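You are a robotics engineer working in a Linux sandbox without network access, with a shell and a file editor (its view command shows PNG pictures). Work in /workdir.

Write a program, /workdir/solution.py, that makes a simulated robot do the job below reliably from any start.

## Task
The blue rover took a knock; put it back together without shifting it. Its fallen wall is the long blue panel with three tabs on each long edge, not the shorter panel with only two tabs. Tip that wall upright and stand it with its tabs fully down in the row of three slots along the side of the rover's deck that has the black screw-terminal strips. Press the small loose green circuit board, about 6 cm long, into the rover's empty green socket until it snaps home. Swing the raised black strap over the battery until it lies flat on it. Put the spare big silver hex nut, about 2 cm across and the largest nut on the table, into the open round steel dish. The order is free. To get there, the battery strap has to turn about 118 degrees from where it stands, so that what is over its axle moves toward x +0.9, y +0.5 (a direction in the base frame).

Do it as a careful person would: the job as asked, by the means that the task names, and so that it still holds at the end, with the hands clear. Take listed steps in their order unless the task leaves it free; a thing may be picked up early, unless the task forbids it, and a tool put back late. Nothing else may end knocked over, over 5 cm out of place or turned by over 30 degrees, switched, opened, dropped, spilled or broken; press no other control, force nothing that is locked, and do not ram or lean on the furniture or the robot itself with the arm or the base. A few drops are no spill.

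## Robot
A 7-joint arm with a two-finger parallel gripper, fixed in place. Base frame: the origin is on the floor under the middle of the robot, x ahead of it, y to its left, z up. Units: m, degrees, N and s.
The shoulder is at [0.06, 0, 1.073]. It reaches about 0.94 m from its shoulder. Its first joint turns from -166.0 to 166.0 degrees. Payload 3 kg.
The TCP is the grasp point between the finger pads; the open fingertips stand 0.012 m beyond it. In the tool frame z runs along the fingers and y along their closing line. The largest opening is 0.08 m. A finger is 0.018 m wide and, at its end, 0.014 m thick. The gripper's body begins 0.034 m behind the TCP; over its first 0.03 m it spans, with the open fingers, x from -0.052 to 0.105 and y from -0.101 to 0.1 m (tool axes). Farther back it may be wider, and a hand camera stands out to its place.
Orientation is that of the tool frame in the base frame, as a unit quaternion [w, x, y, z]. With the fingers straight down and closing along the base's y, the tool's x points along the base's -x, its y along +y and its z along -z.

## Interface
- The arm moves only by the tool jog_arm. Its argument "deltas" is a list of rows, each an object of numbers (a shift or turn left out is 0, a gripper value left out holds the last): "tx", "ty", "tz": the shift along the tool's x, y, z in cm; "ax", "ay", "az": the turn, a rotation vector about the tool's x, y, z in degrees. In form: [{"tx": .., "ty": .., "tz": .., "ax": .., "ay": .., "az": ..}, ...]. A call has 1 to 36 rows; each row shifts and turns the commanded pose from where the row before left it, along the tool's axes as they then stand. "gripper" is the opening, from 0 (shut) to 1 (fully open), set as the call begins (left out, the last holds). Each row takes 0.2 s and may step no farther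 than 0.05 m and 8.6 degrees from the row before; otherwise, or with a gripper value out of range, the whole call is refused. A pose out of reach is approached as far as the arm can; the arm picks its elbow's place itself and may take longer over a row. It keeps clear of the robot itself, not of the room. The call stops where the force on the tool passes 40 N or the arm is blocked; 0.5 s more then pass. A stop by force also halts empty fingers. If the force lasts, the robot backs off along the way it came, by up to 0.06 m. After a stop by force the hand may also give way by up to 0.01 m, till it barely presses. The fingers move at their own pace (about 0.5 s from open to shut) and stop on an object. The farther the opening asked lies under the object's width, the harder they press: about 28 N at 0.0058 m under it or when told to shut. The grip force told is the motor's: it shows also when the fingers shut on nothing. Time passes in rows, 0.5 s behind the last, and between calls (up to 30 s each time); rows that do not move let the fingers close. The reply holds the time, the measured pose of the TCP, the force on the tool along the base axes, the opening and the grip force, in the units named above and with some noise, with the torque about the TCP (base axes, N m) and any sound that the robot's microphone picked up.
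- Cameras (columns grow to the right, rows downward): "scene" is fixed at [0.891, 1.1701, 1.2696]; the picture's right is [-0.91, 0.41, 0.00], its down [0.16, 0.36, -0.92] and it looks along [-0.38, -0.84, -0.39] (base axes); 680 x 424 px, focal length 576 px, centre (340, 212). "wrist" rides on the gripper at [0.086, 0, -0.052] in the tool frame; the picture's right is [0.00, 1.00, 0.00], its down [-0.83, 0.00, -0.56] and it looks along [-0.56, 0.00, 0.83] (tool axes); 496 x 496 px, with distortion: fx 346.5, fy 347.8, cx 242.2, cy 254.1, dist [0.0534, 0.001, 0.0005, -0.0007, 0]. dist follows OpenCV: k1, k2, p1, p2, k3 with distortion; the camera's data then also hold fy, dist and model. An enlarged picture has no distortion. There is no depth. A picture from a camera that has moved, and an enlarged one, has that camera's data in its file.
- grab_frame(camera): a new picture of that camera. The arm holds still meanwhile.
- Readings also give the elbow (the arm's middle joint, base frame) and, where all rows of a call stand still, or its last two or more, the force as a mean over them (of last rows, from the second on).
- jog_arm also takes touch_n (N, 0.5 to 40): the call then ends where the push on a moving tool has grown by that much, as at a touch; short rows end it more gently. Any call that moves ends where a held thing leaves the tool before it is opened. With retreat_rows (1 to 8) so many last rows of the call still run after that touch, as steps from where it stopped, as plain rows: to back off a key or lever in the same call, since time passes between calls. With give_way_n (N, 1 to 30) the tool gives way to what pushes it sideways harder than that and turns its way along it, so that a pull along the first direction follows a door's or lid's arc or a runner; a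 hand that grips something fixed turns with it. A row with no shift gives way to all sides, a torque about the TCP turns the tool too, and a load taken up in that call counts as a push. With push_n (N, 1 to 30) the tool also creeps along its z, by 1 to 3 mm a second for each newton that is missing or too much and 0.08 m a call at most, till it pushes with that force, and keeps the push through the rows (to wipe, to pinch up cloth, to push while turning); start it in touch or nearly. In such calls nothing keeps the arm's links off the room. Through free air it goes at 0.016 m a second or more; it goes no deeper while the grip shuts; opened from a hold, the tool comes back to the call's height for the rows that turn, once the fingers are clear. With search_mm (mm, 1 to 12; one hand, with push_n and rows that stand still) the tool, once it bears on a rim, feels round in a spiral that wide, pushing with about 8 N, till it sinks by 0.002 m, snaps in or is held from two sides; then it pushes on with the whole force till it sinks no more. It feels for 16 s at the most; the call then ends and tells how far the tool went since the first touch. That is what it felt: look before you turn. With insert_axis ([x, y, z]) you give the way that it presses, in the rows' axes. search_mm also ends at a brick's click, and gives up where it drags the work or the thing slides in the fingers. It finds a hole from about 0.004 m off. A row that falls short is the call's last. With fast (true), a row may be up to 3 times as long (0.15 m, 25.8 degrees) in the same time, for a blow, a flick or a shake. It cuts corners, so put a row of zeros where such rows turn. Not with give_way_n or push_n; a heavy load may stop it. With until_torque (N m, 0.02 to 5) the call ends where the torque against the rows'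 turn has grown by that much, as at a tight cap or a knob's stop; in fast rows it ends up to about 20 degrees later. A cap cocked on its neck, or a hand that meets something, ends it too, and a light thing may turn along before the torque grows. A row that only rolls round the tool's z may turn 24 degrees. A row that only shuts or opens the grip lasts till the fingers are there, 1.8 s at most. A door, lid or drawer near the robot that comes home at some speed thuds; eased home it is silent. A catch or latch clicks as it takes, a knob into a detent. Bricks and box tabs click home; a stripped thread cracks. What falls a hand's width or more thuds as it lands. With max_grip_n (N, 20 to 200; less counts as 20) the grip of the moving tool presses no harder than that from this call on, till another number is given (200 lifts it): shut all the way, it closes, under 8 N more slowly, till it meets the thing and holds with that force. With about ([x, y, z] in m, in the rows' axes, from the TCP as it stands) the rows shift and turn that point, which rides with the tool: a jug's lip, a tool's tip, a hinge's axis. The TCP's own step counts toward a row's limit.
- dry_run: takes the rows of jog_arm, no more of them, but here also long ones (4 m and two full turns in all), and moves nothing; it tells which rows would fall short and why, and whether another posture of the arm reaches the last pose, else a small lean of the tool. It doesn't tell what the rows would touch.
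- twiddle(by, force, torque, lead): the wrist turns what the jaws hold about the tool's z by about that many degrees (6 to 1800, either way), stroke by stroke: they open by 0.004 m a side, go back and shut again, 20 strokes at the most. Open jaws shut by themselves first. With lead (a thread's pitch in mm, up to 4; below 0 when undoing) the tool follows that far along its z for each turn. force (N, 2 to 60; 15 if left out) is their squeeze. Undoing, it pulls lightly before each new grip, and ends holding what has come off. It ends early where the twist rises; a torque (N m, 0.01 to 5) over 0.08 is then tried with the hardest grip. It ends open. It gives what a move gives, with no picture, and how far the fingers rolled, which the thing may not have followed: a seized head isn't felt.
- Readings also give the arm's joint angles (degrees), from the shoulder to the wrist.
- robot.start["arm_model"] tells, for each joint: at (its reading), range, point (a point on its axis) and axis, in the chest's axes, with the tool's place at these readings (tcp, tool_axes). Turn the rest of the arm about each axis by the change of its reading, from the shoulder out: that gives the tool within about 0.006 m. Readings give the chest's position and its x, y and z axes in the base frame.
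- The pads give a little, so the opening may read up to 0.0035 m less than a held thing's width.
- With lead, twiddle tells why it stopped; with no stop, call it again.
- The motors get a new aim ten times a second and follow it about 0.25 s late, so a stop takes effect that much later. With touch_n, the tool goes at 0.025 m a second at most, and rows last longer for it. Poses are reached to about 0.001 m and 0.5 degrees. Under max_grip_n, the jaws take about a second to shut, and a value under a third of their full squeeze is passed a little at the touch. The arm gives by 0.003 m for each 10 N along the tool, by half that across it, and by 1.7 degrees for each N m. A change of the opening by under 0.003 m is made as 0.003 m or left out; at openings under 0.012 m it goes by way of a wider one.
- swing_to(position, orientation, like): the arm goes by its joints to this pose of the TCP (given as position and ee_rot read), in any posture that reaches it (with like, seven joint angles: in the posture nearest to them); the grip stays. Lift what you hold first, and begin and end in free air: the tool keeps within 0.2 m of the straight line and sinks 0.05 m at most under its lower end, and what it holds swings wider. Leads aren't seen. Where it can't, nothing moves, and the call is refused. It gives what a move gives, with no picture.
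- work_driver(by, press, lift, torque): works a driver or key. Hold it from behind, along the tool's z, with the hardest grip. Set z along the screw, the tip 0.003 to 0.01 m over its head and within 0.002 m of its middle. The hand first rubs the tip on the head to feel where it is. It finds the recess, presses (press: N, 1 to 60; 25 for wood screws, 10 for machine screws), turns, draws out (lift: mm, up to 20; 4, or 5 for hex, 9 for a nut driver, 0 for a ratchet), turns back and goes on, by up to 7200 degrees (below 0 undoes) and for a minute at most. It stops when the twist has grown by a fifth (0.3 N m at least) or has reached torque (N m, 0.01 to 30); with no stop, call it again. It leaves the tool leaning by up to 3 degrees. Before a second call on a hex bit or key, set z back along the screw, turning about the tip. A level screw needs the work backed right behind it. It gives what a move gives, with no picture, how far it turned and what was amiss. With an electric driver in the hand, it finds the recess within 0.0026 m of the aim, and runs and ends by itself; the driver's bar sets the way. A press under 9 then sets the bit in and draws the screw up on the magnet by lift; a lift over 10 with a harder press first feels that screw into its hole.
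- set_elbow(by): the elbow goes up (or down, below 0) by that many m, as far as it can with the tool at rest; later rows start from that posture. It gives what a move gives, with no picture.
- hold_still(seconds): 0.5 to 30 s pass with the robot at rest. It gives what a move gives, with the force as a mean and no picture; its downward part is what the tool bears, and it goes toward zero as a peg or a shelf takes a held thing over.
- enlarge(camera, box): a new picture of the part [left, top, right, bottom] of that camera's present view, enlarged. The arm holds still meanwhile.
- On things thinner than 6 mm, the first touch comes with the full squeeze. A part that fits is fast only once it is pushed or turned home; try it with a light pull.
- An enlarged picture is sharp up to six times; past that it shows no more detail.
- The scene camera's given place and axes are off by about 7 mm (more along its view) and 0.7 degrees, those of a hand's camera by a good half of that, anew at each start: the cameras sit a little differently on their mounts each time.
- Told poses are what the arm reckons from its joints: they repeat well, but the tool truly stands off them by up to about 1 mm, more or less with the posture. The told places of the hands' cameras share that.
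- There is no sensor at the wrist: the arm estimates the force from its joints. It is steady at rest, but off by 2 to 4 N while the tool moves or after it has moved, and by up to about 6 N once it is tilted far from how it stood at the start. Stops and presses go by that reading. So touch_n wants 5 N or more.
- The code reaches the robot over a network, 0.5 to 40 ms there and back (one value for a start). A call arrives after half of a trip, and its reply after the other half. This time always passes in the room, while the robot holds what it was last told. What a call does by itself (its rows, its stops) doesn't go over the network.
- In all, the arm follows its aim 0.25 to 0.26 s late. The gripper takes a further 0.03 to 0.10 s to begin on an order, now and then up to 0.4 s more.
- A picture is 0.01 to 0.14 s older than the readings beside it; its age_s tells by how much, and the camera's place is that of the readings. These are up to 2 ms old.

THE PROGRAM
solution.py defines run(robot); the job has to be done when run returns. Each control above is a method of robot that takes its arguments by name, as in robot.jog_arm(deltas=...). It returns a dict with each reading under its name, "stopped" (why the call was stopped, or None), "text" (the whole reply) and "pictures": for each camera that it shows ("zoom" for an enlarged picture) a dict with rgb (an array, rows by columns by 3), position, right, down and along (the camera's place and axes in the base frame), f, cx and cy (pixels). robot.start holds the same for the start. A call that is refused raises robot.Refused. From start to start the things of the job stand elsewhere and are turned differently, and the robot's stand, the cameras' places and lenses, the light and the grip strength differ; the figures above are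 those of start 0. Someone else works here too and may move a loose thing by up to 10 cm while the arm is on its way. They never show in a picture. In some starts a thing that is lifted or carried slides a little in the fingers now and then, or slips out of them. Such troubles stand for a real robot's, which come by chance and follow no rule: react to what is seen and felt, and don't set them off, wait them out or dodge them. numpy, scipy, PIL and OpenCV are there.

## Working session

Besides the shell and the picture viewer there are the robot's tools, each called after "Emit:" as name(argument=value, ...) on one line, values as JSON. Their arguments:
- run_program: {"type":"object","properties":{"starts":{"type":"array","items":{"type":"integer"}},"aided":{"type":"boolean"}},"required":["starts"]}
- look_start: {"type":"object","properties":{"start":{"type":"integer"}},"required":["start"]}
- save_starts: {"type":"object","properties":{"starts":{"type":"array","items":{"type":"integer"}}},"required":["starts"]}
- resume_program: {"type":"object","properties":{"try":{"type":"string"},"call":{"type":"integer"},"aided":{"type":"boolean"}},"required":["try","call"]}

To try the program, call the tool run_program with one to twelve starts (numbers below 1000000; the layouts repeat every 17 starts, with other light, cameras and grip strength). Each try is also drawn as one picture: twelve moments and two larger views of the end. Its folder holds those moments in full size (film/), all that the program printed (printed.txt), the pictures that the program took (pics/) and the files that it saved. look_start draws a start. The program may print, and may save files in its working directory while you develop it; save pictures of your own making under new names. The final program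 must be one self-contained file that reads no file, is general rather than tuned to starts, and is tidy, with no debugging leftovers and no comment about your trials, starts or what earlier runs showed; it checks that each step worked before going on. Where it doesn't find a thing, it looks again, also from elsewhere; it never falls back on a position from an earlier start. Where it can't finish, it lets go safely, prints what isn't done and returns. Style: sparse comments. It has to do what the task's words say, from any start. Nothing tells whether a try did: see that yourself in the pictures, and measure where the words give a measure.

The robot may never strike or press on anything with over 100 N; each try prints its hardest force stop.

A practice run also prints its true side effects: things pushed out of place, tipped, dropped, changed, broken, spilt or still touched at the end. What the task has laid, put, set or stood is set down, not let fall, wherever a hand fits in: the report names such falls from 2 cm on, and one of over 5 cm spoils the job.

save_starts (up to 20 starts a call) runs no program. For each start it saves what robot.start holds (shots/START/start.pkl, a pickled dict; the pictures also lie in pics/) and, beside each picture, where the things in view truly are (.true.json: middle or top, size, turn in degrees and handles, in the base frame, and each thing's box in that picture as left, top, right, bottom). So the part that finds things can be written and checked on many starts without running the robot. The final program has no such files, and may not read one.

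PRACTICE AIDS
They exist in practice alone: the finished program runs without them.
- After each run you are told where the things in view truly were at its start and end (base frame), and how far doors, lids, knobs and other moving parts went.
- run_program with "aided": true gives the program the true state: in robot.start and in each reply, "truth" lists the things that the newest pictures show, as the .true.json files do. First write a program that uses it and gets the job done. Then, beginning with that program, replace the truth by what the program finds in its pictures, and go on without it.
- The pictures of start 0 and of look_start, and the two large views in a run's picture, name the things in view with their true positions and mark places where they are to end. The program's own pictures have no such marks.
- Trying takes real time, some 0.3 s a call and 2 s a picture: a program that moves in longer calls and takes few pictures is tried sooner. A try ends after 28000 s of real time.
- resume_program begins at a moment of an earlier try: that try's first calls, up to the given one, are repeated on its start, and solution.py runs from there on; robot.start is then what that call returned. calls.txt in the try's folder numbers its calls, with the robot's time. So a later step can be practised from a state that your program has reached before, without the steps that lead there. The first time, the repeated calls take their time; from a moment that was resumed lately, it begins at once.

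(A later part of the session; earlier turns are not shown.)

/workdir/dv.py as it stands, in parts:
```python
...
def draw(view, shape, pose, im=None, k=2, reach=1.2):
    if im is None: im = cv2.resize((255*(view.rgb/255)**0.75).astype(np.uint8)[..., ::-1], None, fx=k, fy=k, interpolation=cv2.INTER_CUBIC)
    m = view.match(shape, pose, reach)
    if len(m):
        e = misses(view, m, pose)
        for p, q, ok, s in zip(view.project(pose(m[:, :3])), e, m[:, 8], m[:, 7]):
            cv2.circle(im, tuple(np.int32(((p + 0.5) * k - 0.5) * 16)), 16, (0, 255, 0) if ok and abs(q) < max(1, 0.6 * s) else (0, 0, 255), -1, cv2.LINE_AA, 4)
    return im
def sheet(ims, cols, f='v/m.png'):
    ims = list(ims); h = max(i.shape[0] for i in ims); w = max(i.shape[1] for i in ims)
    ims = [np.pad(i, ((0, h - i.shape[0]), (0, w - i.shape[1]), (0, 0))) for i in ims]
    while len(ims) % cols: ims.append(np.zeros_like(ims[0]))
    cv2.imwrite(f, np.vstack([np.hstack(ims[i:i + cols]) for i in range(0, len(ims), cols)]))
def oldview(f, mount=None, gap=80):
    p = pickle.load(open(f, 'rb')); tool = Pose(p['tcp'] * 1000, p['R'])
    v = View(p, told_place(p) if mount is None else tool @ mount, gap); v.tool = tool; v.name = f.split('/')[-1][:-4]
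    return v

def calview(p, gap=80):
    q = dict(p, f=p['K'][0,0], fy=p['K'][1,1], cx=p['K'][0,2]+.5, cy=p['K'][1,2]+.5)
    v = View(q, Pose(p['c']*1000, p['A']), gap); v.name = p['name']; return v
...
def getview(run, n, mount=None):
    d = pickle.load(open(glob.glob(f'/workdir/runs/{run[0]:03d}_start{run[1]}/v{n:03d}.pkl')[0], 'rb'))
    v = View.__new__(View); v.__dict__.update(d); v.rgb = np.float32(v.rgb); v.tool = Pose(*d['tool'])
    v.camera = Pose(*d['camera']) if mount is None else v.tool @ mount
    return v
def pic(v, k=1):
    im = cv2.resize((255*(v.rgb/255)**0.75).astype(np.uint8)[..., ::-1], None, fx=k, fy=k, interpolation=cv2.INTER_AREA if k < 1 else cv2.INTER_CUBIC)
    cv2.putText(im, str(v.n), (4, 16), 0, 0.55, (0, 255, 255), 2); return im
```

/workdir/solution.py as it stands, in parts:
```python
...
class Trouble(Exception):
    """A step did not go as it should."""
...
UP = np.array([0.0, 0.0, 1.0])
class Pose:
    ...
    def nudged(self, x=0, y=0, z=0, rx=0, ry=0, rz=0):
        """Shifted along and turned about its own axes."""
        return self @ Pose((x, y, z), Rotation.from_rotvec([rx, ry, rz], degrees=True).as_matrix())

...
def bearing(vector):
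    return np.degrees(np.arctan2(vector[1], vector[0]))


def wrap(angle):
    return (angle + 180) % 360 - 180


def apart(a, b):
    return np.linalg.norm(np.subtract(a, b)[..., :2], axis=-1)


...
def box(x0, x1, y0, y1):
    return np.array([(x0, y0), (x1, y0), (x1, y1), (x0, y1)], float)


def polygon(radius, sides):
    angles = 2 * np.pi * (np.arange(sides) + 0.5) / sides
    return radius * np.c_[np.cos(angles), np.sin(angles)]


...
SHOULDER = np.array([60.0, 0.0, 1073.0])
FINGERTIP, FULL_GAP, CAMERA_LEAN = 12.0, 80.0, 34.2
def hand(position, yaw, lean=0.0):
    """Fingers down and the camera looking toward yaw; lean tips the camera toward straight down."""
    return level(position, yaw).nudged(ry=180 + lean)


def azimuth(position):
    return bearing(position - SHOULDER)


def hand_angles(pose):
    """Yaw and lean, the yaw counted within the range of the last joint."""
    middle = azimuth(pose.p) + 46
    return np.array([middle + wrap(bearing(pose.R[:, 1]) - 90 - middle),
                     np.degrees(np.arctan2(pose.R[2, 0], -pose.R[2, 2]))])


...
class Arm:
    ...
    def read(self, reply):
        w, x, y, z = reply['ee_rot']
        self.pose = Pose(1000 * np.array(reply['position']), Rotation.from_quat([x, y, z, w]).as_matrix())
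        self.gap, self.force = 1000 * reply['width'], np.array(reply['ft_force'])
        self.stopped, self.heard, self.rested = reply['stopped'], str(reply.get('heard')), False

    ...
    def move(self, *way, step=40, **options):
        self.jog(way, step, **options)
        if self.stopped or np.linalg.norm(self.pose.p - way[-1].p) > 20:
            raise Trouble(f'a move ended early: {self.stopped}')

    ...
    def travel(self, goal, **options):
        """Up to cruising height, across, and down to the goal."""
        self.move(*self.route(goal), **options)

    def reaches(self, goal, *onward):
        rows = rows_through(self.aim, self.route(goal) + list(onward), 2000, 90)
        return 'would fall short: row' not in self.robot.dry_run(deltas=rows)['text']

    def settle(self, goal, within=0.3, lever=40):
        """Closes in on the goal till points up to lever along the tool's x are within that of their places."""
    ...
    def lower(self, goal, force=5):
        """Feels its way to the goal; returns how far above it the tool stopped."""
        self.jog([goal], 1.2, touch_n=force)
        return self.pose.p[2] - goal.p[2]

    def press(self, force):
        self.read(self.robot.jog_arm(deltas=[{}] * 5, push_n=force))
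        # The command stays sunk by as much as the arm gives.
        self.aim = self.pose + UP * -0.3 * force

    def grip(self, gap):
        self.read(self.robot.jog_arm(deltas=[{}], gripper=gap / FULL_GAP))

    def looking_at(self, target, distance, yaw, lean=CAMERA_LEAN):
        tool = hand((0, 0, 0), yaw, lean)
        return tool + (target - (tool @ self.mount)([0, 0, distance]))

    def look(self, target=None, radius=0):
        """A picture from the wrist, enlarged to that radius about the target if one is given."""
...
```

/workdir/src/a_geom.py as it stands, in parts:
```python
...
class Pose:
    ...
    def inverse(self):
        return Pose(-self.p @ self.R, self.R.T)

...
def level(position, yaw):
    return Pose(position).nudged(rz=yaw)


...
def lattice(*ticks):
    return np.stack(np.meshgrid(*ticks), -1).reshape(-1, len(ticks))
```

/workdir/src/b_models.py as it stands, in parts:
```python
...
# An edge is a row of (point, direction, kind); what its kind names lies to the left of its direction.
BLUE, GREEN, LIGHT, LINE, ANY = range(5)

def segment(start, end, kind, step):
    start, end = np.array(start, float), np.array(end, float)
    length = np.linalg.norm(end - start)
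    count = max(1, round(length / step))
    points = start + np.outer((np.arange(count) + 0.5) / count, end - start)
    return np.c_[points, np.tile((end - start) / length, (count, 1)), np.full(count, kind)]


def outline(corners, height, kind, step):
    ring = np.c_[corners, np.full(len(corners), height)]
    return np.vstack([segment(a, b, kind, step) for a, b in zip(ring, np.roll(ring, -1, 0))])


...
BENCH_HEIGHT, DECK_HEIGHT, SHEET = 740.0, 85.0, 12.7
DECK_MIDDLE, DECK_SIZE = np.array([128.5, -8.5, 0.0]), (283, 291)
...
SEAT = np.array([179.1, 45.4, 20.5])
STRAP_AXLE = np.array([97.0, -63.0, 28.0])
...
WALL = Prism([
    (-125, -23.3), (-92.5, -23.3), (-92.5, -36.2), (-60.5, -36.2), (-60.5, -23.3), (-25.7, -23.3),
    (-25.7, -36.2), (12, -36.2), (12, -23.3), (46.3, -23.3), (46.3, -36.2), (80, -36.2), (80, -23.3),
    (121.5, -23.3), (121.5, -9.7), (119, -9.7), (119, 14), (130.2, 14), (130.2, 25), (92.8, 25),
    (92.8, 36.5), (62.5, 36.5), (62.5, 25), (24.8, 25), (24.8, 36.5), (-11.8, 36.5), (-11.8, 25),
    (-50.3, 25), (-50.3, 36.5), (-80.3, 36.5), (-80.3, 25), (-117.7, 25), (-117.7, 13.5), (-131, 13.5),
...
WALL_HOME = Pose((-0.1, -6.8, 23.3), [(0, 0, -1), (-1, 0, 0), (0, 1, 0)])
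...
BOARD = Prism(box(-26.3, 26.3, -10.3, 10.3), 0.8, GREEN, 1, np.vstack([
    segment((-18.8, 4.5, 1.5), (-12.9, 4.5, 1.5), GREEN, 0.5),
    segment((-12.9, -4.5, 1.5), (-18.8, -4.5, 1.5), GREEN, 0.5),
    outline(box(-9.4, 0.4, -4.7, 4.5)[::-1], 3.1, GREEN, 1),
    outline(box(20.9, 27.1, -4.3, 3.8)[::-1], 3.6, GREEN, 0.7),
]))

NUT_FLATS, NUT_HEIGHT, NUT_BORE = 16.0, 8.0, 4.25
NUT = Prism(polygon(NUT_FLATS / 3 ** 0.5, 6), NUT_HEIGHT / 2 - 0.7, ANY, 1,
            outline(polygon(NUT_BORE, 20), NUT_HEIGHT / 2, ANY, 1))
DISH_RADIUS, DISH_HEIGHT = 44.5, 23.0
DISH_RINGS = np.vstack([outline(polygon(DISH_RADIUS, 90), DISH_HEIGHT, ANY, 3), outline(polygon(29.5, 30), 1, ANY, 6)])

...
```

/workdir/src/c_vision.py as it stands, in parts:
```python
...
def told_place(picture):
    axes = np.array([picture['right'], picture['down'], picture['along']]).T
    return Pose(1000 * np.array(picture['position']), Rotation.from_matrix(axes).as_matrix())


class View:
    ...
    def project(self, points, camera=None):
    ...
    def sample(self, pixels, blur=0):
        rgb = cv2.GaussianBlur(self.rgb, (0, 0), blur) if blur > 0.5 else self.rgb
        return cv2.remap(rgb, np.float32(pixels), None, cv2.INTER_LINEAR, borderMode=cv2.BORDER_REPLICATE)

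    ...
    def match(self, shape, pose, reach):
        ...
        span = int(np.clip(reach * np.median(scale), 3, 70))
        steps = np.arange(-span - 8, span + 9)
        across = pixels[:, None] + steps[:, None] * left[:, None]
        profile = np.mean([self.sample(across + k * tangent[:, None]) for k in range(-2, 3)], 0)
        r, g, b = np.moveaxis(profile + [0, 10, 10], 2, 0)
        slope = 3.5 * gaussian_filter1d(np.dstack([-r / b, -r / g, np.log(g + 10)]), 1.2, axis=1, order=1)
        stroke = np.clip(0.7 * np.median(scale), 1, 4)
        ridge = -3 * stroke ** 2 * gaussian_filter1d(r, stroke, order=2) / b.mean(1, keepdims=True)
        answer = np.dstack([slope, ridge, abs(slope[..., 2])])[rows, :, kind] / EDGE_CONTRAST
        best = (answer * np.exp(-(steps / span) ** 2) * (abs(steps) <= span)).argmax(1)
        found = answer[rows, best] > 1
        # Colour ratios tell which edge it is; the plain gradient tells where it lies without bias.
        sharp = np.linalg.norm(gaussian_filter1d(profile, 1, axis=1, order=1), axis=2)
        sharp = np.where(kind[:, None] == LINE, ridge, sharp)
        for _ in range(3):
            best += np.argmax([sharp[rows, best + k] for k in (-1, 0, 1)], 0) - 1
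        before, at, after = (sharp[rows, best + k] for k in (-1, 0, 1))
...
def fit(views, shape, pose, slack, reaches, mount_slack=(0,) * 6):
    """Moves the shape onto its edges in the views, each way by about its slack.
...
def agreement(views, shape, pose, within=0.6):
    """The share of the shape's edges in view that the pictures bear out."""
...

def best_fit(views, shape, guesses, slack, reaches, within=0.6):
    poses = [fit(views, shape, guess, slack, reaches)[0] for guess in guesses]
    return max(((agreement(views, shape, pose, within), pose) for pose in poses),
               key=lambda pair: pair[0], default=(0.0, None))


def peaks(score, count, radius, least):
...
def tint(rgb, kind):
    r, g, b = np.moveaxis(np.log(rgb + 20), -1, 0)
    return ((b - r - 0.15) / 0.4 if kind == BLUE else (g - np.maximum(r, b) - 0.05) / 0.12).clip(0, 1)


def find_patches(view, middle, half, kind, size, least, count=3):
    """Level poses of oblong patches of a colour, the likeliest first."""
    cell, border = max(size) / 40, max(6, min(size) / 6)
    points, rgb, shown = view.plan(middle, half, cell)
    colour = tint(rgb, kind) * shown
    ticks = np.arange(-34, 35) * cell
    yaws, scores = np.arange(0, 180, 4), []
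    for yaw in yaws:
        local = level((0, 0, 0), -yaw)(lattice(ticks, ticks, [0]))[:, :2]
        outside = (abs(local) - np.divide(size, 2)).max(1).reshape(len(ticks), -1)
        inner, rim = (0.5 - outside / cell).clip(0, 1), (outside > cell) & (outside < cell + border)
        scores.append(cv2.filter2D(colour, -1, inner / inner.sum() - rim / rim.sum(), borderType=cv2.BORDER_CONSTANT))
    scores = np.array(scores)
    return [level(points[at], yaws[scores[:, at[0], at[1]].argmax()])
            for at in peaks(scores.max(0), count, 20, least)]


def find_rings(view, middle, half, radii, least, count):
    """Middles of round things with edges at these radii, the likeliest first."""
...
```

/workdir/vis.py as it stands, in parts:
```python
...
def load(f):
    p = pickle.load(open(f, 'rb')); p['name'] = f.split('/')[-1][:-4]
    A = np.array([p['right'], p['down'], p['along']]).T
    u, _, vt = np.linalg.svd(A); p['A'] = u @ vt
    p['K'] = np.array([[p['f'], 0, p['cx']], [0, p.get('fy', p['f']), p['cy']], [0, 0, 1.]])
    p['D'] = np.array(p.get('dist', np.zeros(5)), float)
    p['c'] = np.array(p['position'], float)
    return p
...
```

View /workdir/v/m.png

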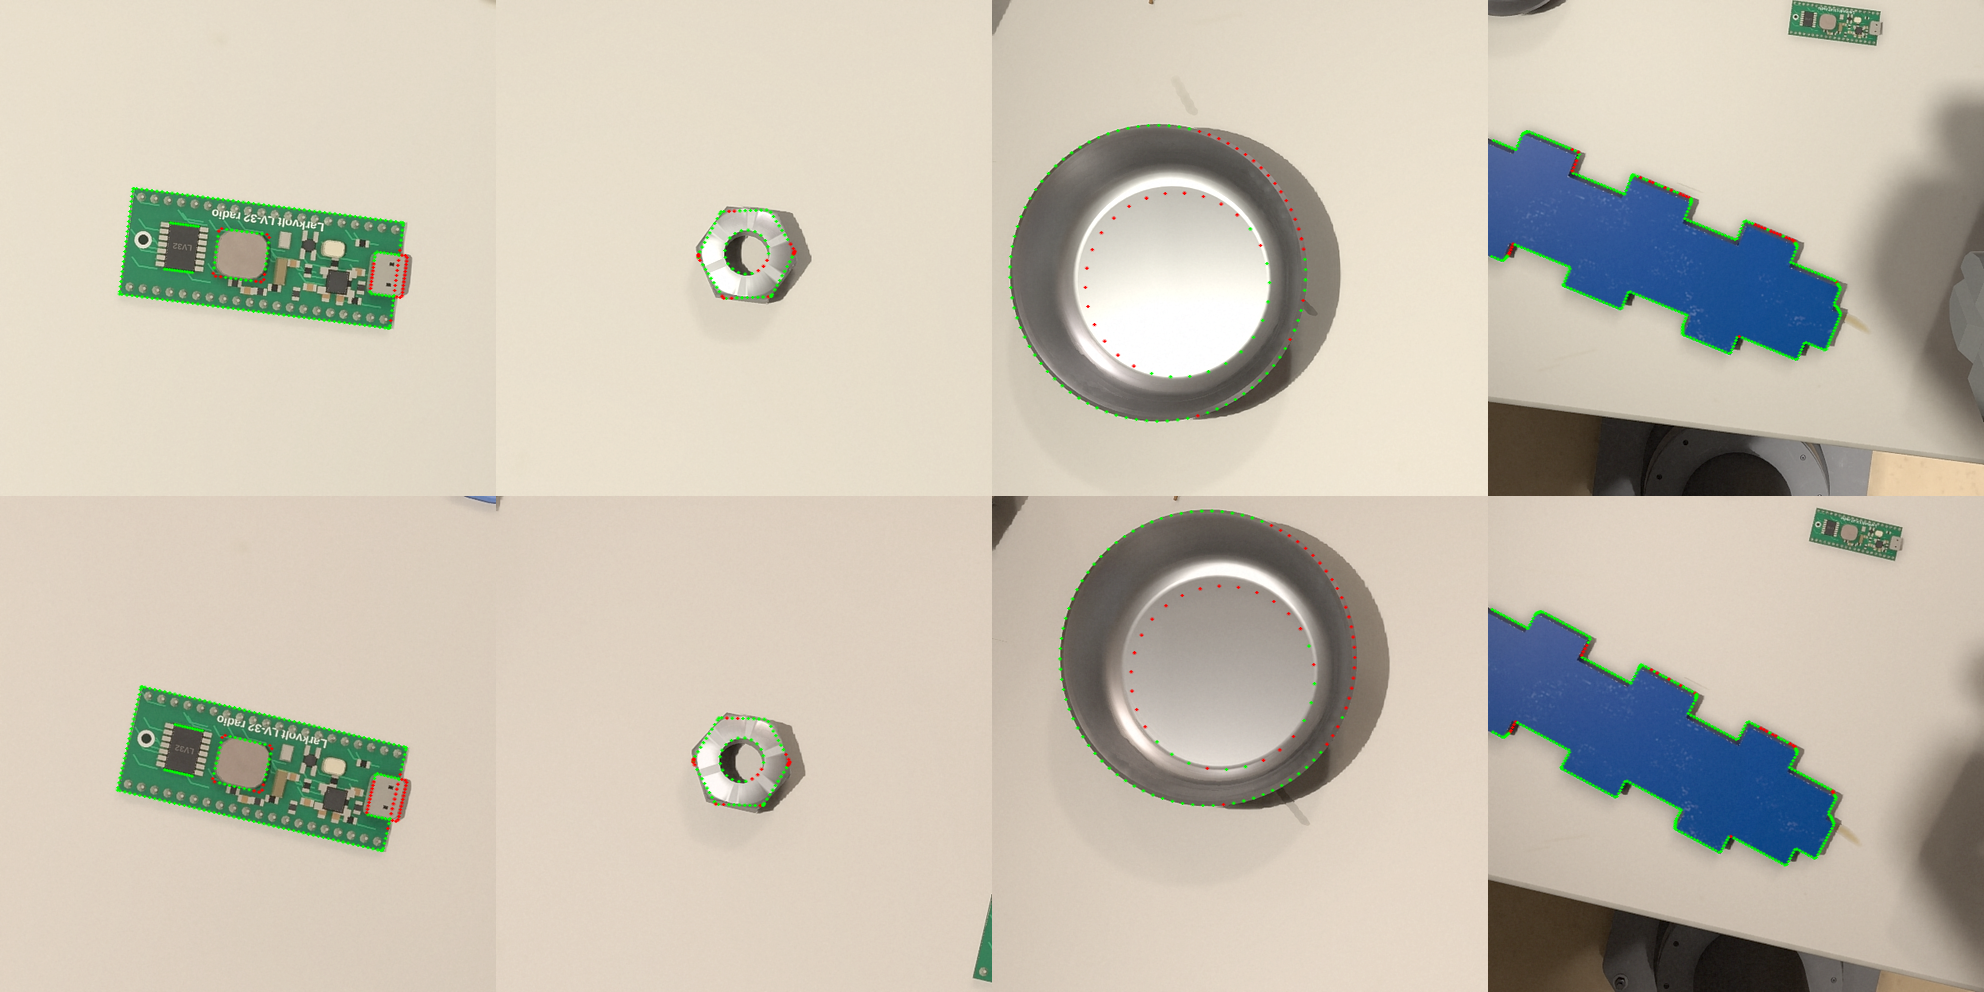

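```bash
cd /workdir && cat > t.py <<'E'
from dv import *
P=pickle.load(open('runs/003_start0/cal.pk','rb'))
def ort(v,c,yaw,half,cell,ticks):
    t=np.arange(-half,half,cell); pts=level(c,yaw)(lattice(t,t,[0])); im=v.sample(v.project(pts).reshape(len(t),len(t),2))
    im=np.ascontiguousarray((255*(im/255)**.8).astype(np.uint8)[...,::-1])
    for k in range(-int(half//ticks)*ticks,int(half),ticks):
        q=int((k+half)/cell); cv2.line(im,(q,0),(q,len(t)),(0,200,255) if k else (0,0,255),1); cv2.line(im,(0,q),(len(t),q),(0,200,255) if k else (0,0,255),1)
    print(level(c,yaw).inverse()(v.camera.p)); return im
b2=oldview('runs/009_start0/b0.pkl'); b2.camera=b2.camera+np.array([-.8,1.9,.3])
ims=[ort(calview(P['nut_top']),(403,615,747.5),135,14,.056,4),ort(getview((13,0),9),(403,615,747.5),135,14,.056,4),ort(getview((13,0),10),(322,699,743),135,50,.2,10)]
sheet(ims,3)
E
python3 t.py
```

```text
[-78.82  19.94 194.89]
[  2.13  46.69 392.22]
[-114.54   48.81  396.72]
```

View /workdir/v/m.png

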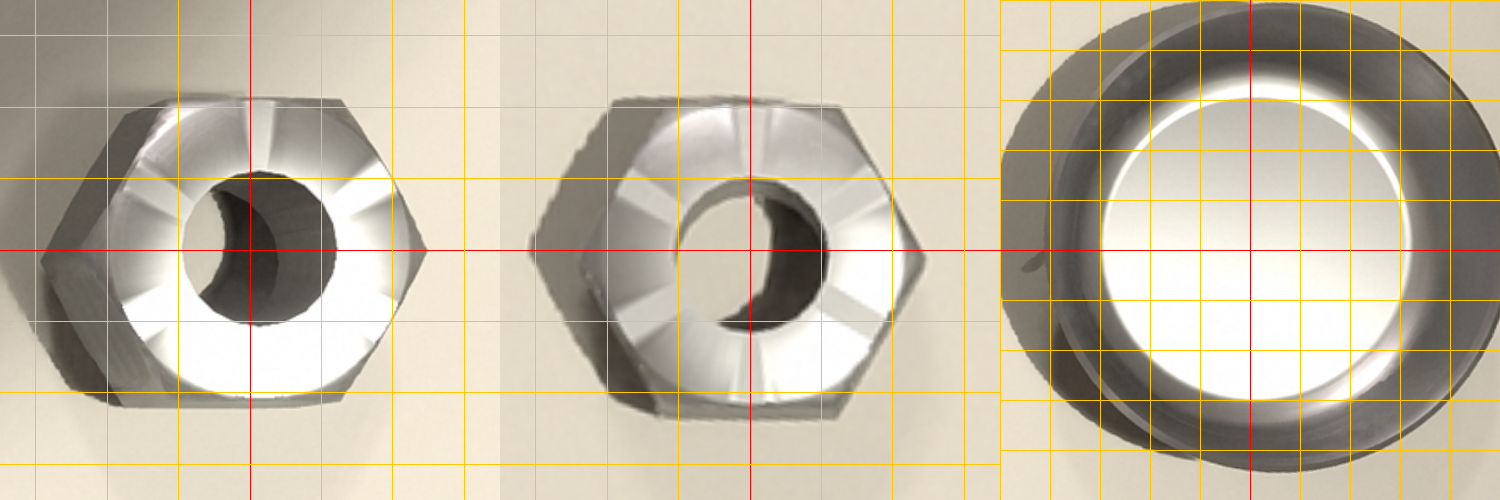

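```bash
cd /workdir && python3 - <<'E'
s=open('src/b_models.py').read()
s=s.replace("BLUE, GREEN, LIGHT, LINE, ANY = range(5)","BLUE, GREEN, LIGHT, DARK, LINE, ANY = range(6)")
s=s.replace("16.0, 8.0, 4.25","16.9, 8.0, 4.3").replace("NUT_HEIGHT / 2 - 0.7, ANY, 1,","NUT_HEIGHT / 2 - 0.7, DARK, 1,").replace("polygon(29.5, 30), 1,","polygon(30.3, 30), 1.5,")
s=s.replace("""    outline(box(20.9, 27.1, -4.3, 3.8)[::-1], 3.6, GREEN, 0.7),
""","""    segment((20.9, 3.8, 3.4), (25.5, 3.8, 3.4), GREEN, 0.5),
    segment((25.5, -4.3, 3.4), (20.9, -4.3, 3.4), GREEN, 0.5),
    segment((20.9, -4, 3.4), (20.9, 1, 3.4), GREEN, 0.5),
""")
open('src/b_models.py','w').write(s)
s=open('src/c_vision.py').read()
s=s.replace("np.dstack([slope, ridge, abs(slope[..., 2])])","np.dstack([slope, -slope[..., 2], ridge, abs(slope[..., 2])])")
s=s.replace("""def best_fit(views, shape, guesses, slack, reaches, within=0.6):
    poses = [fit(views, shape, guess, slack, reaches)[0] for guess in guesses]
""","""def sliding(pose, shift, turn):
    \"\"\"The slack of a thing that rests on a level top.\"\"\"
    upright = abs(pose.R[2]).round()
    return np.r_[shift * (1 - upright), turn * upright]


def best_fit(views, shape, guesses, reaches, within, slack=None):
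    poses = [fit(views, shape, guess, slack or sliding(guess, reaches[0], 5), reaches)[0] for guess in guesses]
""")
s+='''class Part:
    """A loose thing: its shape, and how to guess at its poses in a picture of a level top."""

    def __init__(self, name, shape, guess, radius, reaches, within, least):
        self.name, self.shape, self.guess, self.radius = name, shape, guess, radius
        self.reaches, self.within, self.least = reaches, within, least
        self.pose = None

    def confirm(self, views, guesses, slack=None):
        score, pose = best_fit(views, self.shape, guesses, self.reaches, self.within, slack)
        return pose if score >= self.least else None


def guess_wall(view, middle, half):
    lying = find_patches(view, middle + UP * 8, half, BLUE, (255, 62), 0.4, 2)
    standing = find_patches(view, middle + UP * 42, half, BLUE, (250, 18), 0.4, 1)
    return [[patch.nudged(z=sink, rz=yaw).nudged(rx=roll + flip) for yaw in (0, 180) for flip in (0, 180)]
            for patches, sink, roll in ((lying, SHEET / 2 - 8, 0), (standing, -5.7, 90)) for patch in patches]


def guess_board(view, middle, half):
    return [[patch.nudged(rz=yaw) for yaw in (0, 180)]
            for patch in find_patches(view, middle + UP * BOARD.half, half, GREEN, (52, 21), 0.25, 3)]


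def guess_nut(view, middle, half):
    return [[level(point - 2 * UP, yaw) for yaw in range(0, 60, 10)]
            for point in find_rings(view, middle + 6 * UP, half, (9, NUT_BORE), 0.12, 4)]


def guess_dish(view, middle, half):
    return [[Pose(point - DISH_HEIGHT * UP)]
            for point in find_rings(view, middle + DISH_HEIGHT * UP, half, (DISH_RADIUS,), 0.15, 3)]


'''
s=s.replace("for at in peaks(scores.max(0), count, 20, least)]","for at in peaks(scores.max(0), count, 28, least)]")
open('src/c_vision.py','w').write(s)
E
cat > src/e_job.py <<'E'
# ---------------------------------------------------------------- the job

class Job:
    def __init__(self, robot):
        self.arm, self.rover, self.bench = Arm(robot), None, BENCH_HEIGHT
        self.wall = Part('wall', WALL, guess_wall, 150, (12, 8, 4, 2, 1), 0.8, 0.7)
        self.board = Part('board', BOARD, guess_board, 38, (4, 2.5, 1.5, 0.7), 0.35, 0.6)
        self.nut = Part('nut', NUT, guess_nut, 20, (2.5, 1.5, 1, 0.6), 0.4, 0.5)
        self.dish = Part('dish', dish_edges, guess_dish, 60, (4, 3, 2, 1), 1.2, 0.5)
        self.board_seated = False

    # ---- finding things

    def look_down(self, spot, height):
        """Puts the camera straight over the spot, or as near to that as the arm reaches."""
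        now = hand_angles(self.arm.aim)[0]
        for lean in (CAMERA_LEAN, 50):
            for yaw in sorted(azimuth(spot) + np.array([-90, 90, 135, 170]), key=lambda y: abs(y - now)):
                pose = self.arm.looking_at(spot, height, yaw, lean)
                if self.arm.reaches(pose):
                    self.arm.travel(pose, gripper=1.0)
                    return True
        return False

    def spots_about(self, middle, spacing, height):
        """Places ahead of the robot and in its reach, to the left of middle first."""
        around = [level((*middle[:2], height), azimuth(middle) + angle)((spacing, 0, 0))
                  for angle in (110, 70, -110, -70, 0, 150, -150)]
        return [spot for spot in around if 300 < apart(spot, SHOULDER) < 850]

    def find_rover(self):
        arm, height = self.arm, BENCH_HEIGHT + DECK_HEIGHT
        picture = arm.robot.grab_frame(camera='scene')['pictures']['scene']
        ahead = np.array([600, 0, height])
        patches = find_patches(View(picture, told_place(picture)), ahead, 700, BLUE, DECK_SIZE, 0.1)
        spots = [patch.p for patch in patches if 300 < apart(patch.p, SHOULDER) < 850]
        spots += [ahead] + self.spots_about(ahead, 330, height)
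        arm.move(arm.aim + 0.4 * (spots[0] - arm.aim.p) * [1, 1, 0])
        for spot in spots:
            for _ in range(2):
                if not self.look_down(spot, 380):
                    break
                view = arm.look()
                patches = find_patches(view, spot, 280, BLUE, DECK_SIZE, 0.15, 1)
                if not patches:
                    break
                guesses = [patches[0].nudged(rz=yaw).nudged(*-DECK_MIDDLE) for yaw in range(0, 360, 90)]
                score, rover = best_fit([view], rover_edges, guesses, (14, 10, 6, 4, 2), 1, (20, 20, 5, 0, 0, 5))
                if score > 0.7 and apart(rover(DECK_MIDDLE), spot) < 100:
                    return self.calibrate(rover, view)
                spot = patches[0].p
        raise Trouble('the rover was not found')

    def calibrate(self, rover, view):
        """Views of the deck from all sides give both the rover's pose and the camera's true mount."""
        arm, middle, views = self.arm, rover(DECK_MIDDLE), [view]
        for yaw, lean, distance in ((-80, 0, 270), (0, 0, 270), (90, 34, 260), (120, 0, 270), (170, 34, 340)):
            pose = arm.looking_at(middle, distance, azimuth(middle) + yaw, lean)
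            if arm.reaches(pose):
                arm.travel(pose)
                views.append(arm.look())
        rover, correction = fit(views, rover_edges, rover, (20, 20, 5, 0, 0, 5), (8, 5, 3, 2, 1.5, 1),
                                (3, 3, 3, 0.6, 0.6, 0.6))
        if agreement(views, rover_edges, rover, 1) < 0.6:
            raise Trouble('the views of the rover disagree')
        arm.mount, self.rover, self.bench = arm.mount @ correction, rover, rover.p[2] - DECK_HEIGHT

    def measure_rover(self, *targets):
        """The rover as it shows from the present posture, in which the arm's own errors cancel."""
        views = [self.arm.look()] + [self.arm.look(self.rover(target), 50) for target in targets]
        score, rover = best_fit(views, rover_edges, [self.rover], (5, 3, 2, 1, 0.7), 0.6, (3, 3, 1, 0, 0, 0.5))
        if score < 0.6:
            raise Trouble('the rover is not where it was')
        return rover

    def seek(self, part, spot, half):
        """Looks for the part about the spot from where the camera is."""
        for guesses in part.guess(self.arm.look(), np.array([*spot[:2], self.bench]), half):
            if not self.under_rover(guesses[0].p):
                pose = part.confirm([self.arm.look(guesses[0].p, part.radius)], guesses)
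                if pose:
                    return pose
        return None

    def locate(self, part):
        known = [other.pose.p for other in (part, self.nut, self.board) if other.pose]
        for spot in known[:2] + self.spots_about(self.rover(DECK_MIDDLE), 350, self.bench):
            spot = np.array([*spot[:2], self.bench])
            pose = self.look_down(spot, 390) and self.seek(part, spot, 280)
            if pose:
                part.pose = pose
                return
        raise Trouble(f'the {part.name} was not found')

    def still_there(self, part):
        """Measures the part afresh; false if it has left its place."""
        pose = part.confirm([self.arm.look(part.pose.p, part.radius)], [part.pose])
        if pose:
            part.pose = pose
        return bool(pose)

    def under_rover(self, point):
        return (abs(self.rover.inverse()(point) - DECK_MIDDLE)[:2] < np.divide(DECK_SIZE, 2) + 15).all()

    # ---- handling things

    def clear(self, tool):
        body = tool(lattice((-52, 0, 50), (-100, 0, 100), (-34, -100)))
        camera = tool(lattice((70, 105), (-25, 25), (-34, -70)))
        local = self.rover.inverse()(np.vstack([body, camera]))
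        beside = (abs(local - DECK_MIDDLE)[:, :2] > np.divide(DECK_SIZE, 2) + 35).any(1)
        return (beside | (local[:, 2] > 50)).all()

    def approach(self, part, grasps, gap, height):
        """Hovers over the first workable of grasps(pose), following the part if it is moved; returns that grasp."""
        arm = self.arm
        for _ in range(4):
            self.locate(part)
            choice = next((i for i, grasp in enumerate(grasps(part.pose))
                           if self.clear(grasp) and arm.reaches(grasp + height * UP, grasp)), None)
            if choice is None:
                raise Trouble(f'there is no way to the {part.name}')
            arm.travel(grasps(part.pose)[choice] + height * UP, gripper=gap / FULL_GAP)
            if self.still_there(part):
                return grasps(part.pose)[choice]
        raise Trouble(f'the {part.name} does not stay put')

    def close_on(self, grasp, width, name):
        arm = self.arm
        arm.move(grasp + 14 * UP, step=15)
        if arm.lower(grasp) > 3:
            raise Trouble(f'something is in the way at the {name}')
        arm.grip(0)
        self.check_hold(width, name)

    def check_hold(self, width, name):
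        if not -3.5 < self.arm.gap - width < 2.5:
            raise Trouble(f'the {name} is not in the fingers')

    def let_go(self, rise=40):
        self.arm.grip(min(self.arm.gap + 7, FULL_GAP))
        self.arm.move(self.arm.aim + rise * UP, step=10)

    # ---- the strap

    def strap_is_flat(self):
        self.look_down(self.rover(STRAP_AXLE + (25, 0, 0)), 230)
        view = self.arm.look()
        green = [tint(view.sample(view.project(self.rover(STRAP_AXLE + lattice(range(12, 44, 3), ys, [3])))[None]),
                      GREEN).mean() for ys in (range(-6, 7, 3), range(-45, -25, 3))]
        return green[0] < 0.3 * green[1]

    def shut_strap(self):
        arm = self.arm
        for yaw in (0, 180):
            way = [hand(self.rover(STRAP_AXLE + (x, 0, z + FINGERTIP)), self.rover.yaw + yaw)
                   for x, z in ((-50, 90), (-48, 34), (5, 34), (25, 28), (30, 12), (30, -3))]
            if arm.reaches(*way):
                break
        arm.travel(way[0], gripper=0.0)
        arm.move(way[1], step=10, touch_n=12)
        arm.move(*way[2:5], step=5, touch_n=12)
        arm.lower(way[5], 7)
        arm.press(8)
        height = arm.pose.p[2] - way[5].p[2]
        arm.move(way[5] + 70 * UP, step=15)
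        if height > 9 or not self.strap_is_flat():
            raise Trouble('the strap does not lie flat')

    # ---- the nut

    def nut_is_in_dish(self):
        self.locate(self.dish)
        floor = self.dish.pose.p + 1.5 * UP
        view = self.arm.look(floor, 40)
        return any(apart(guesses[0].p, floor) < 30 and self.nut.confirm([view], guesses)
                   for guesses in guess_nut(view, floor, 35))

    def stow_nut(self):
        arm, nut, dish = self.arm, self.nut, self.dish
        self.locate(dish)

        def grasps(pose):
            yaws = sorted(pose.yaw + 30 + np.arange(0, 360, 60), key=lambda y: abs(wrap(y - azimuth(pose.p) - 20)))
            return [hand((*pose.p[:2], self.bench + FINGERTIP + 1), yaw) for yaw in yaws]

        grasp = self.approach(nut, grasps, 30, 50)
        self.close_on(grasp, NUT_FLATS, 'nut')
        yaw = hand_angles(grasp)[0]
        for _ in range(4):
            drop = hand(dish.pose.p + UP * FINGERTIP, yaw)
            arm.cruise = self.bench + 110
            arm.travel(drop + 95 * UP, step=25)
            arm.cruise = self.bench + DECK_HEIGHT + 150
            self.check_hold(NUT_FLATS, 'nut')
            if self.still_there(dish):
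                break
            dish.pose = self.seek(dish, dish.pose.p, 160)
        drop = hand(dish.pose.p + UP * FINGERTIP, yaw)
        arm.move(drop + 40 * UP, drop + 12 * UP, step=10, touch_n=6)
        if arm.lower(drop) > 8:
            raise Trouble('something is in the way in the dish')
        self.let_go()
        if not self.nut_is_in_dish():
            raise Trouble('the nut is not in the dish')

    # ---- the board

    def held_pose(self, part, expected, spread, slack):
        """Where the part sits in the fingers, in the tool's axes."""
        view = self.arm.look(*([self.arm.pose(expected.p), part.radius] if part.radius < 50 else []))
        guesses = [self.arm.pose @ expected.nudged(*step) for step in spread]
        score, pose = best_fit([view], part.shape, guesses, (2.5, 1.5, 1, 0.6, 0.4), 0.3, slack)
        if score < 0.4:
            raise Trouble(f'the {part.name} sits badly in the fingers')
        return self.arm.pose.inverse() @ pose

    def seat_board(self):
        arm, board = self.arm, self.board
        for yaw in (-90, 90):
            hover = hand(self.rover(SEAT + (0, 0, 70)), self.rover.yaw + yaw)
            if arm.reaches(hover):
                break
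        arm.travel(hover, gripper=1.0)
        seat = self.measure_rover(SEAT) @ level(SEAT, yaw)

        def grasps(pose):
            return [hand((*pose.p[:2], self.bench + FINGERTIP - 2), pose.yaw + turn) for turn in (0, 180)]

        grasp = self.approach(board, grasps, 33, 50)
        arm.move(grasp + 14 * UP, step=15)
        if arm.lower(grasp + -2 * UP) > 6:
            raise Trouble('something is in the way at the board')
        arm.grip(0)
        self.check_hold(20.6, 'board')
        held = arm.pose.inverse() @ board.pose
        arm.move(arm.aim + 30 * UP, step=10)
        spread = [(x,) for x in (0, -3, 3)]
        held = self.held_pose(board, held, spread, (3, 1, 0.5, 0, 2, 1))
        arm.travel(hover, step=25)
        self.check_hold(20.6, 'board')
        held = self.held_pose(board, held, spread, (3, 1, 0.5, 0, 2, 1))
        turn = 0 if held.R[0, 0] < 0 else 180
        place = seat.nudged(z=BOARD.half, rz=turn) @ held.inverse()
        place = hand(place.p, hand_angles(place)[0])
        arm.settle(place + 7 * UP, 0.35, 25)
        arm.lower(place + -2 * UP)
        self.let_go(25)
        arm.grip(0)
        thumb = seat.nudged(z=FINGERTIP + 4) @ hand((0, 0, 0), 0)
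        arm.settle(thumb + 6 * UP, 0.5, 0)
        arm.lower(thumb + -4 * UP)
        for force in (10, 15, 20, 25, 30):
            arm.press(force)
            if 'snap' in arm.heard:
                self.board_seated = True
                break
        arm.move(thumb + 50 * UP, step=10)
        if not self.board_seated:
            raise Trouble('the board did not snap home')

    # ---- the wall

    def tip_wall(self):
        arm, wall = self.arm, self.wall

        def grasps(pose):
            tips = pose((6.5, 33.4, 0))
            return [hand(tips, bearing(pose.R[:, 1]), 35).nudged(z=-FINGERTIP)]

        grasp = self.approach(wall, lambda pose: [g.nudged(z=-30) for g in grasps(pose)], 56, 40)
        grasp = grasps(wall.pose)[0]
        arm.move(grasp.nudged(z=-25), step=15)
        arm.move(grasp, step=4, touch_n=8)
        arm.grip(0)
        self.check_hold(36.6, 'wall')
        hinge = level(wall.pose((0, -36.2, 0)) - UP * SHEET / 2, bearing(wall.pose.R[:, 1]) - 90)
        swings = [hinge.nudged(rx=angle) @ hinge.inverse() for angle in range(0, 91, 6)]
        arm.move(*[swing @ grasp + 3 * UP for swing in swings])
        self.check_hold(36.6, 'wall')
        arm.lower(arm.aim + -8 * UP)
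        wall.pose = swings[-1] @ wall.pose
        arm.grip(58)
        arm.move(arm.aim.nudged(z=-20) + 30 * UP, arm.aim.nudged(z=-20) + 80 * UP, step=15)

    def stand_wall(self):
        arm, wall = self.arm, self.wall
        arm.travel(hand(self.rover((0, 15, 75)), self.rover.yaw - 90), gripper=1.0)
        home = self.measure_rover((0, 55, 0), (0, -25, 0)) @ WALL_HOME
        self.tip_wall()

        def grasps(pose):
            return [hand(pose((0, 31.5, 0)), pose.yaw + turn) for turn in (0, 180)]

        grasp = self.approach(wall, grasps, 40, 45)
        self.close_on(grasp, SHEET, 'wall')
        held = arm.pose.inverse() @ wall.pose
        arm.move(arm.aim + 30 * UP, step=10)
        spread = [(x, y) for x in (0, -2, 2) for y in (0, -2)]
        held = self.held_pose(wall, held, spread, (3, 3, 1, 0, 0.3, 2))
        arm.travel(home @ held.inverse() + 35 * UP, step=25)
        self.check_hold(SHEET, 'wall')
        held = self.held_pose(wall, held, spread, (3, 3, 1, 0, 0.3, 2))
        for x, z in ((0, 0), (0, 0.7), (0, -0.7), (0.8, 0), (-0.8, 0)):
            place = home.nudged(x=x, z=z) @ held.inverse()
            arm.settle(place + 16 * UP, 0.3, 85)
            if arm.lower(place + -2 * UP, 6) < 4:
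                break
        else:
            raise Trouble('the tabs do not go into the slots')
        arm.press(8)
        self.let_go(50)
        self.look_down(home.p, 250)
        arm.look()


def run(robot):
    job = Job(robot)
    job.find_rover()
    for step in (job.shut_strap, job.stow_nut, job.seat_board, job.stand_wall):
        try:
            step()
        except Trouble as trouble:
            print(step.__name__, trouble)
            job.let_go()
E
cat > hooks.py <<'E'


import pickle as _pk
np.set_printoptions(precision=2, suppress=True, linewidth=200)
_views, _log = [], open('trace.txt', 'w')
def _say(*a): print(*a, file=_log, flush=True)
def _fmt(x):
    if isinstance(x, Pose): return f'<{x.p} z{x.R[:, 2]} yaw{x.yaw:.2f}>'
    if isinstance(x, Part): return x.name
    if isinstance(x, (float, np.floating)): return f'{x:.2f}'
    if isinstance(x, (tuple, list)): return '(' + ', '.join(map(_fmt, x)) + ')'
    return '' if callable(x) or isinstance(x, (View, Arm, Job)) else str(x)
def _keep(look):
    def wrapped(self, *a, **k):
        v = look(self, *a, **k); n = len(_views); _views.append(1); v.n = n
        d = dict(v.__dict__, rgb=v.rgb.astype(np.uint8), camera=(v.camera.p, v.camera.R), tool=(self.pose.p, self.pose.R))
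        _pk.dump(d, open(f'v{n:03d}.pkl', 'wb'))
        return v
    return wrapped
Arm.look = _keep(Arm.look)
def _trace(owner, name, after):
    f = getattr(owner, name)
    def wrapped(self, *a, **k):
        try: r = f(self, *a, **k)
        except Exception as e:
            _say(f'{name}{_fmt(a)} RAISED {e!r}'); raise
        _say(f'v{len(_views) - 1} {name} {after(self, a, r)}'); return r
    setattr(owner, name, wrapped)
def _state(s): return f'at {s.pose.p} F{s.force} gap {s.gap:.1f} {s.heard if s.heard != "None" else ""} {(s.stopped or "")[:60]}'
def _err(s, g): e = g.inverse() @ s.pose; return f'err {e.p} {e.twist}'
_trace(Arm, 'lower', lambda s, a, r: f'{r:.2f} ' + _err(s, a[0]) + ' ' + _state(s))
_trace(Arm, 'settle', lambda s, a, r: _err(s, a[0]))
_trace(Arm, 'press', lambda s, a, r: f'{a} ' + _state(s))
_trace(Arm, 'grip', lambda s, a, r: f'{_fmt(a)} ' + _state(s))
_trace(Job, 'calibrate', lambda s, a, r: f'{_fmt(s.rover)} mount {s.arm.mount.p}')
_trace(Job, 'locate', lambda s, a, r: f'{a[0].name} {_fmt(a[0].pose)}')
_trace(Job, 'measure_rover', lambda s, a, r: _fmt(s.rover.inverse() @ r))
for _n in ('strap_is_flat', 'nut_is_in_dish', 'held_pose', 'still_there', 'shut_strap', 'stow_nut', 'seat_board', 'tip_wall', 'stand_wall', 'wall_is_home', 'recover', 'shift_wall'):
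    if hasattr(Job, _n): _trace(Job, _n, lambda s, a, r: f'{_fmt(a[:1])} -> {_fmt(r)}')
_bf = best_fit
def best_fit(views, shape, guesses, *a, **k):
    s, p = _bf(views, shape, guesses, *a, **k)
    name = {id(WALL): 'wall', id(BOARD): 'board', id(NUT): 'nut', id(dish_edges): 'dish', id(rover_edges): 'rover'}.get(id(shape), '?')
    _say(f'   fit {name} v{getattr(views[0], "n", -1)} {s:.2f} {_fmt(p)}')
    if p is not None: _pk.dump((name, [getattr(v, 'n', -1) for v in views], p.p, p.R, s, [(g.p, g.R) for g in guesses]), open('fits.pk', 'ab'))
    return s, p
_read = Arm.read
def _read2(self, reply):
    _read(self, reply)
    if reply.get('heard') or (reply['stopped'] and 'changed by as much' not in reply['stopped']): _say('  !!', reply.get('heard'), reply['stopped'], _state(self))
Arm.read = _read2
E
cat >> dv.py <<'E'
SH = dict(wall=WALL, board=BOARD, nut=NUT, dish=dish_edges, rover=rover_edges)
def fits(run):
    f = open(f'/workdir/runs/{run[0]:03d}_start{run[1]}/fits.pk', 'rb'); out = []
    while True:
        try: n, vs, p, R, s, g = pickle.load(f); out.append((n, vs, Pose(p, R), s, [Pose(*a) for a in g]))
        except EOFError: return out
def show(run, ns, cols=4, k=1):
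    F = fits(run); ims = []
    for n in ns:
        v = getview(run, n); im = pic(v, k)
        for name, vs, p, s, g in F:
            if n in vs: draw(v, SH[name], p, im, k); cv2.putText(im, f'{name} {s:.2f}', (50, 16), 0, 0.55, (0, 255, 255), 2)
        ims.append(im)
    sheet(ims, cols)
E
cat > mk.sh <<'E'
#!/bin/sh
cd /workdir; cat src/*.py > final.py; cat final.py hooks.py > solution.py; python3 -m pyflakes final.py 2>/dev/null; python3 -c "import final"
E
chmod +x mk.sh; ./mk.sh
```

```text
(no output)
```

Emit:
run_program(starts=[0], aided=true)

```text
start 0: the program ran to its end; ended at 229 s after 170 calls; force stops 0; side effects: none; picture: runs/014_start0/film.png
truly, at the start (base frame, m): slotted wall panel middle [0.269, 0.518, 0.746], turned -60.0 degrees; far deck slots top [0.508, 0.282, 0.812], turned 120.0 degrees; rover chassis middle [0.574, 0.429, 0.805], turned 120.0 degrees; battery strap middle [0.61, 0.269, 0.88], turned to 120.0 degrees (shut -3.0, open 170.0); nut middle [0.403, 0.615, 0.744], turned 135.0 degrees; steel parts dish middle [0.322, 0.7, 0.752], turned -138.0 degrees; work lamp switch middle [0.113, 0.585, 0.774], slid to 0.008 (shut 0.0, open 0.008); work lamp cord middle [0.077, 0.701, 0.754]
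truly, at the end (base frame, m): slotted wall panel middle [0.512, 0.276, 0.849], turned 120.0 degrees; rover chassis middle [0.574, 0.429, 0.805], turned 120.0 degrees; battery strap middle [0.651, 0.293, 0.852], turned to -0.4 degrees (shut -3.0, open 170.0); nut middle [0.323, 0.7, 0.751], turned 135.0 degrees; steel parts dish middle [0.324, 0.7, 0.752], turned -138.0 degrees; motor nut middle [0.573, 0.241, 0.827], turned 120.0 degrees; motor nut middle [0.587, 0.214, 0.827], turned 120.0 degrees; motor nut middle [0.595, 0.254, 0.827], turned 120.0 degrees; motor nut middle [0.611, 0.226, 0.827], turned 120.0 degrees; rover battery middle [0.636, 0.307, 0.839], turned 120.0 degrees; caster nut middle [0.553, 0.397, 0.827], turned 120.0 degrees; test button middle [0.577, 0.404, 0.835], slid to -0.0 (shut 0.0, open 0.001); controller module middle [0.64, 0.411, 0.849], turned 120.0 degrees; motor nut middle [0.708, 0.316, 0.827], turned 120.0 degrees; timber stand middle [0.63, 0.321, 0.776], turned 120.0 degrees; motor nut middle [0.724, 0.289, 0.827], turned 120.0 degrees
truly, parts that move: battery strap turns from -3 (shut) to 170 (open) degrees: 120 at the start, -0.4 to 120 on the way, -0.4 at the end; work lamp switch slides from 0 (shut) to 8 (open) mm: 8 at the start, 8 to 8 on the way, 8 at the end; drive wheel turns from 0 (shut) to 360 (open) degrees: 0 at the start, 0 to 0 on the way, 0 at the end; drive wheel turns from 0 (shut) to 360 (open) degrees: 0 at the start, 0 to 0 on the way, 0 at the end; drive wheel turns from 0 (shut) to 360 (open) degrees: 0 at the start, 0 to 0 on the way, 0 at the end; test button slides from 0 (shut) to 1 (open) mm: -0 at the start, -0 to -0 on the way, -0 at the end; brass wool slides from 0 (shut) to 11 (open)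 mm: -0 at the start, -0 to -0 on the way, -0 at the end; glue gun trigger slides from 0 (shut) to 8 (open) mm: -0 at the start, -0 to -0 on the way, -0 at the end
wrapped the nut is not in the dish
```

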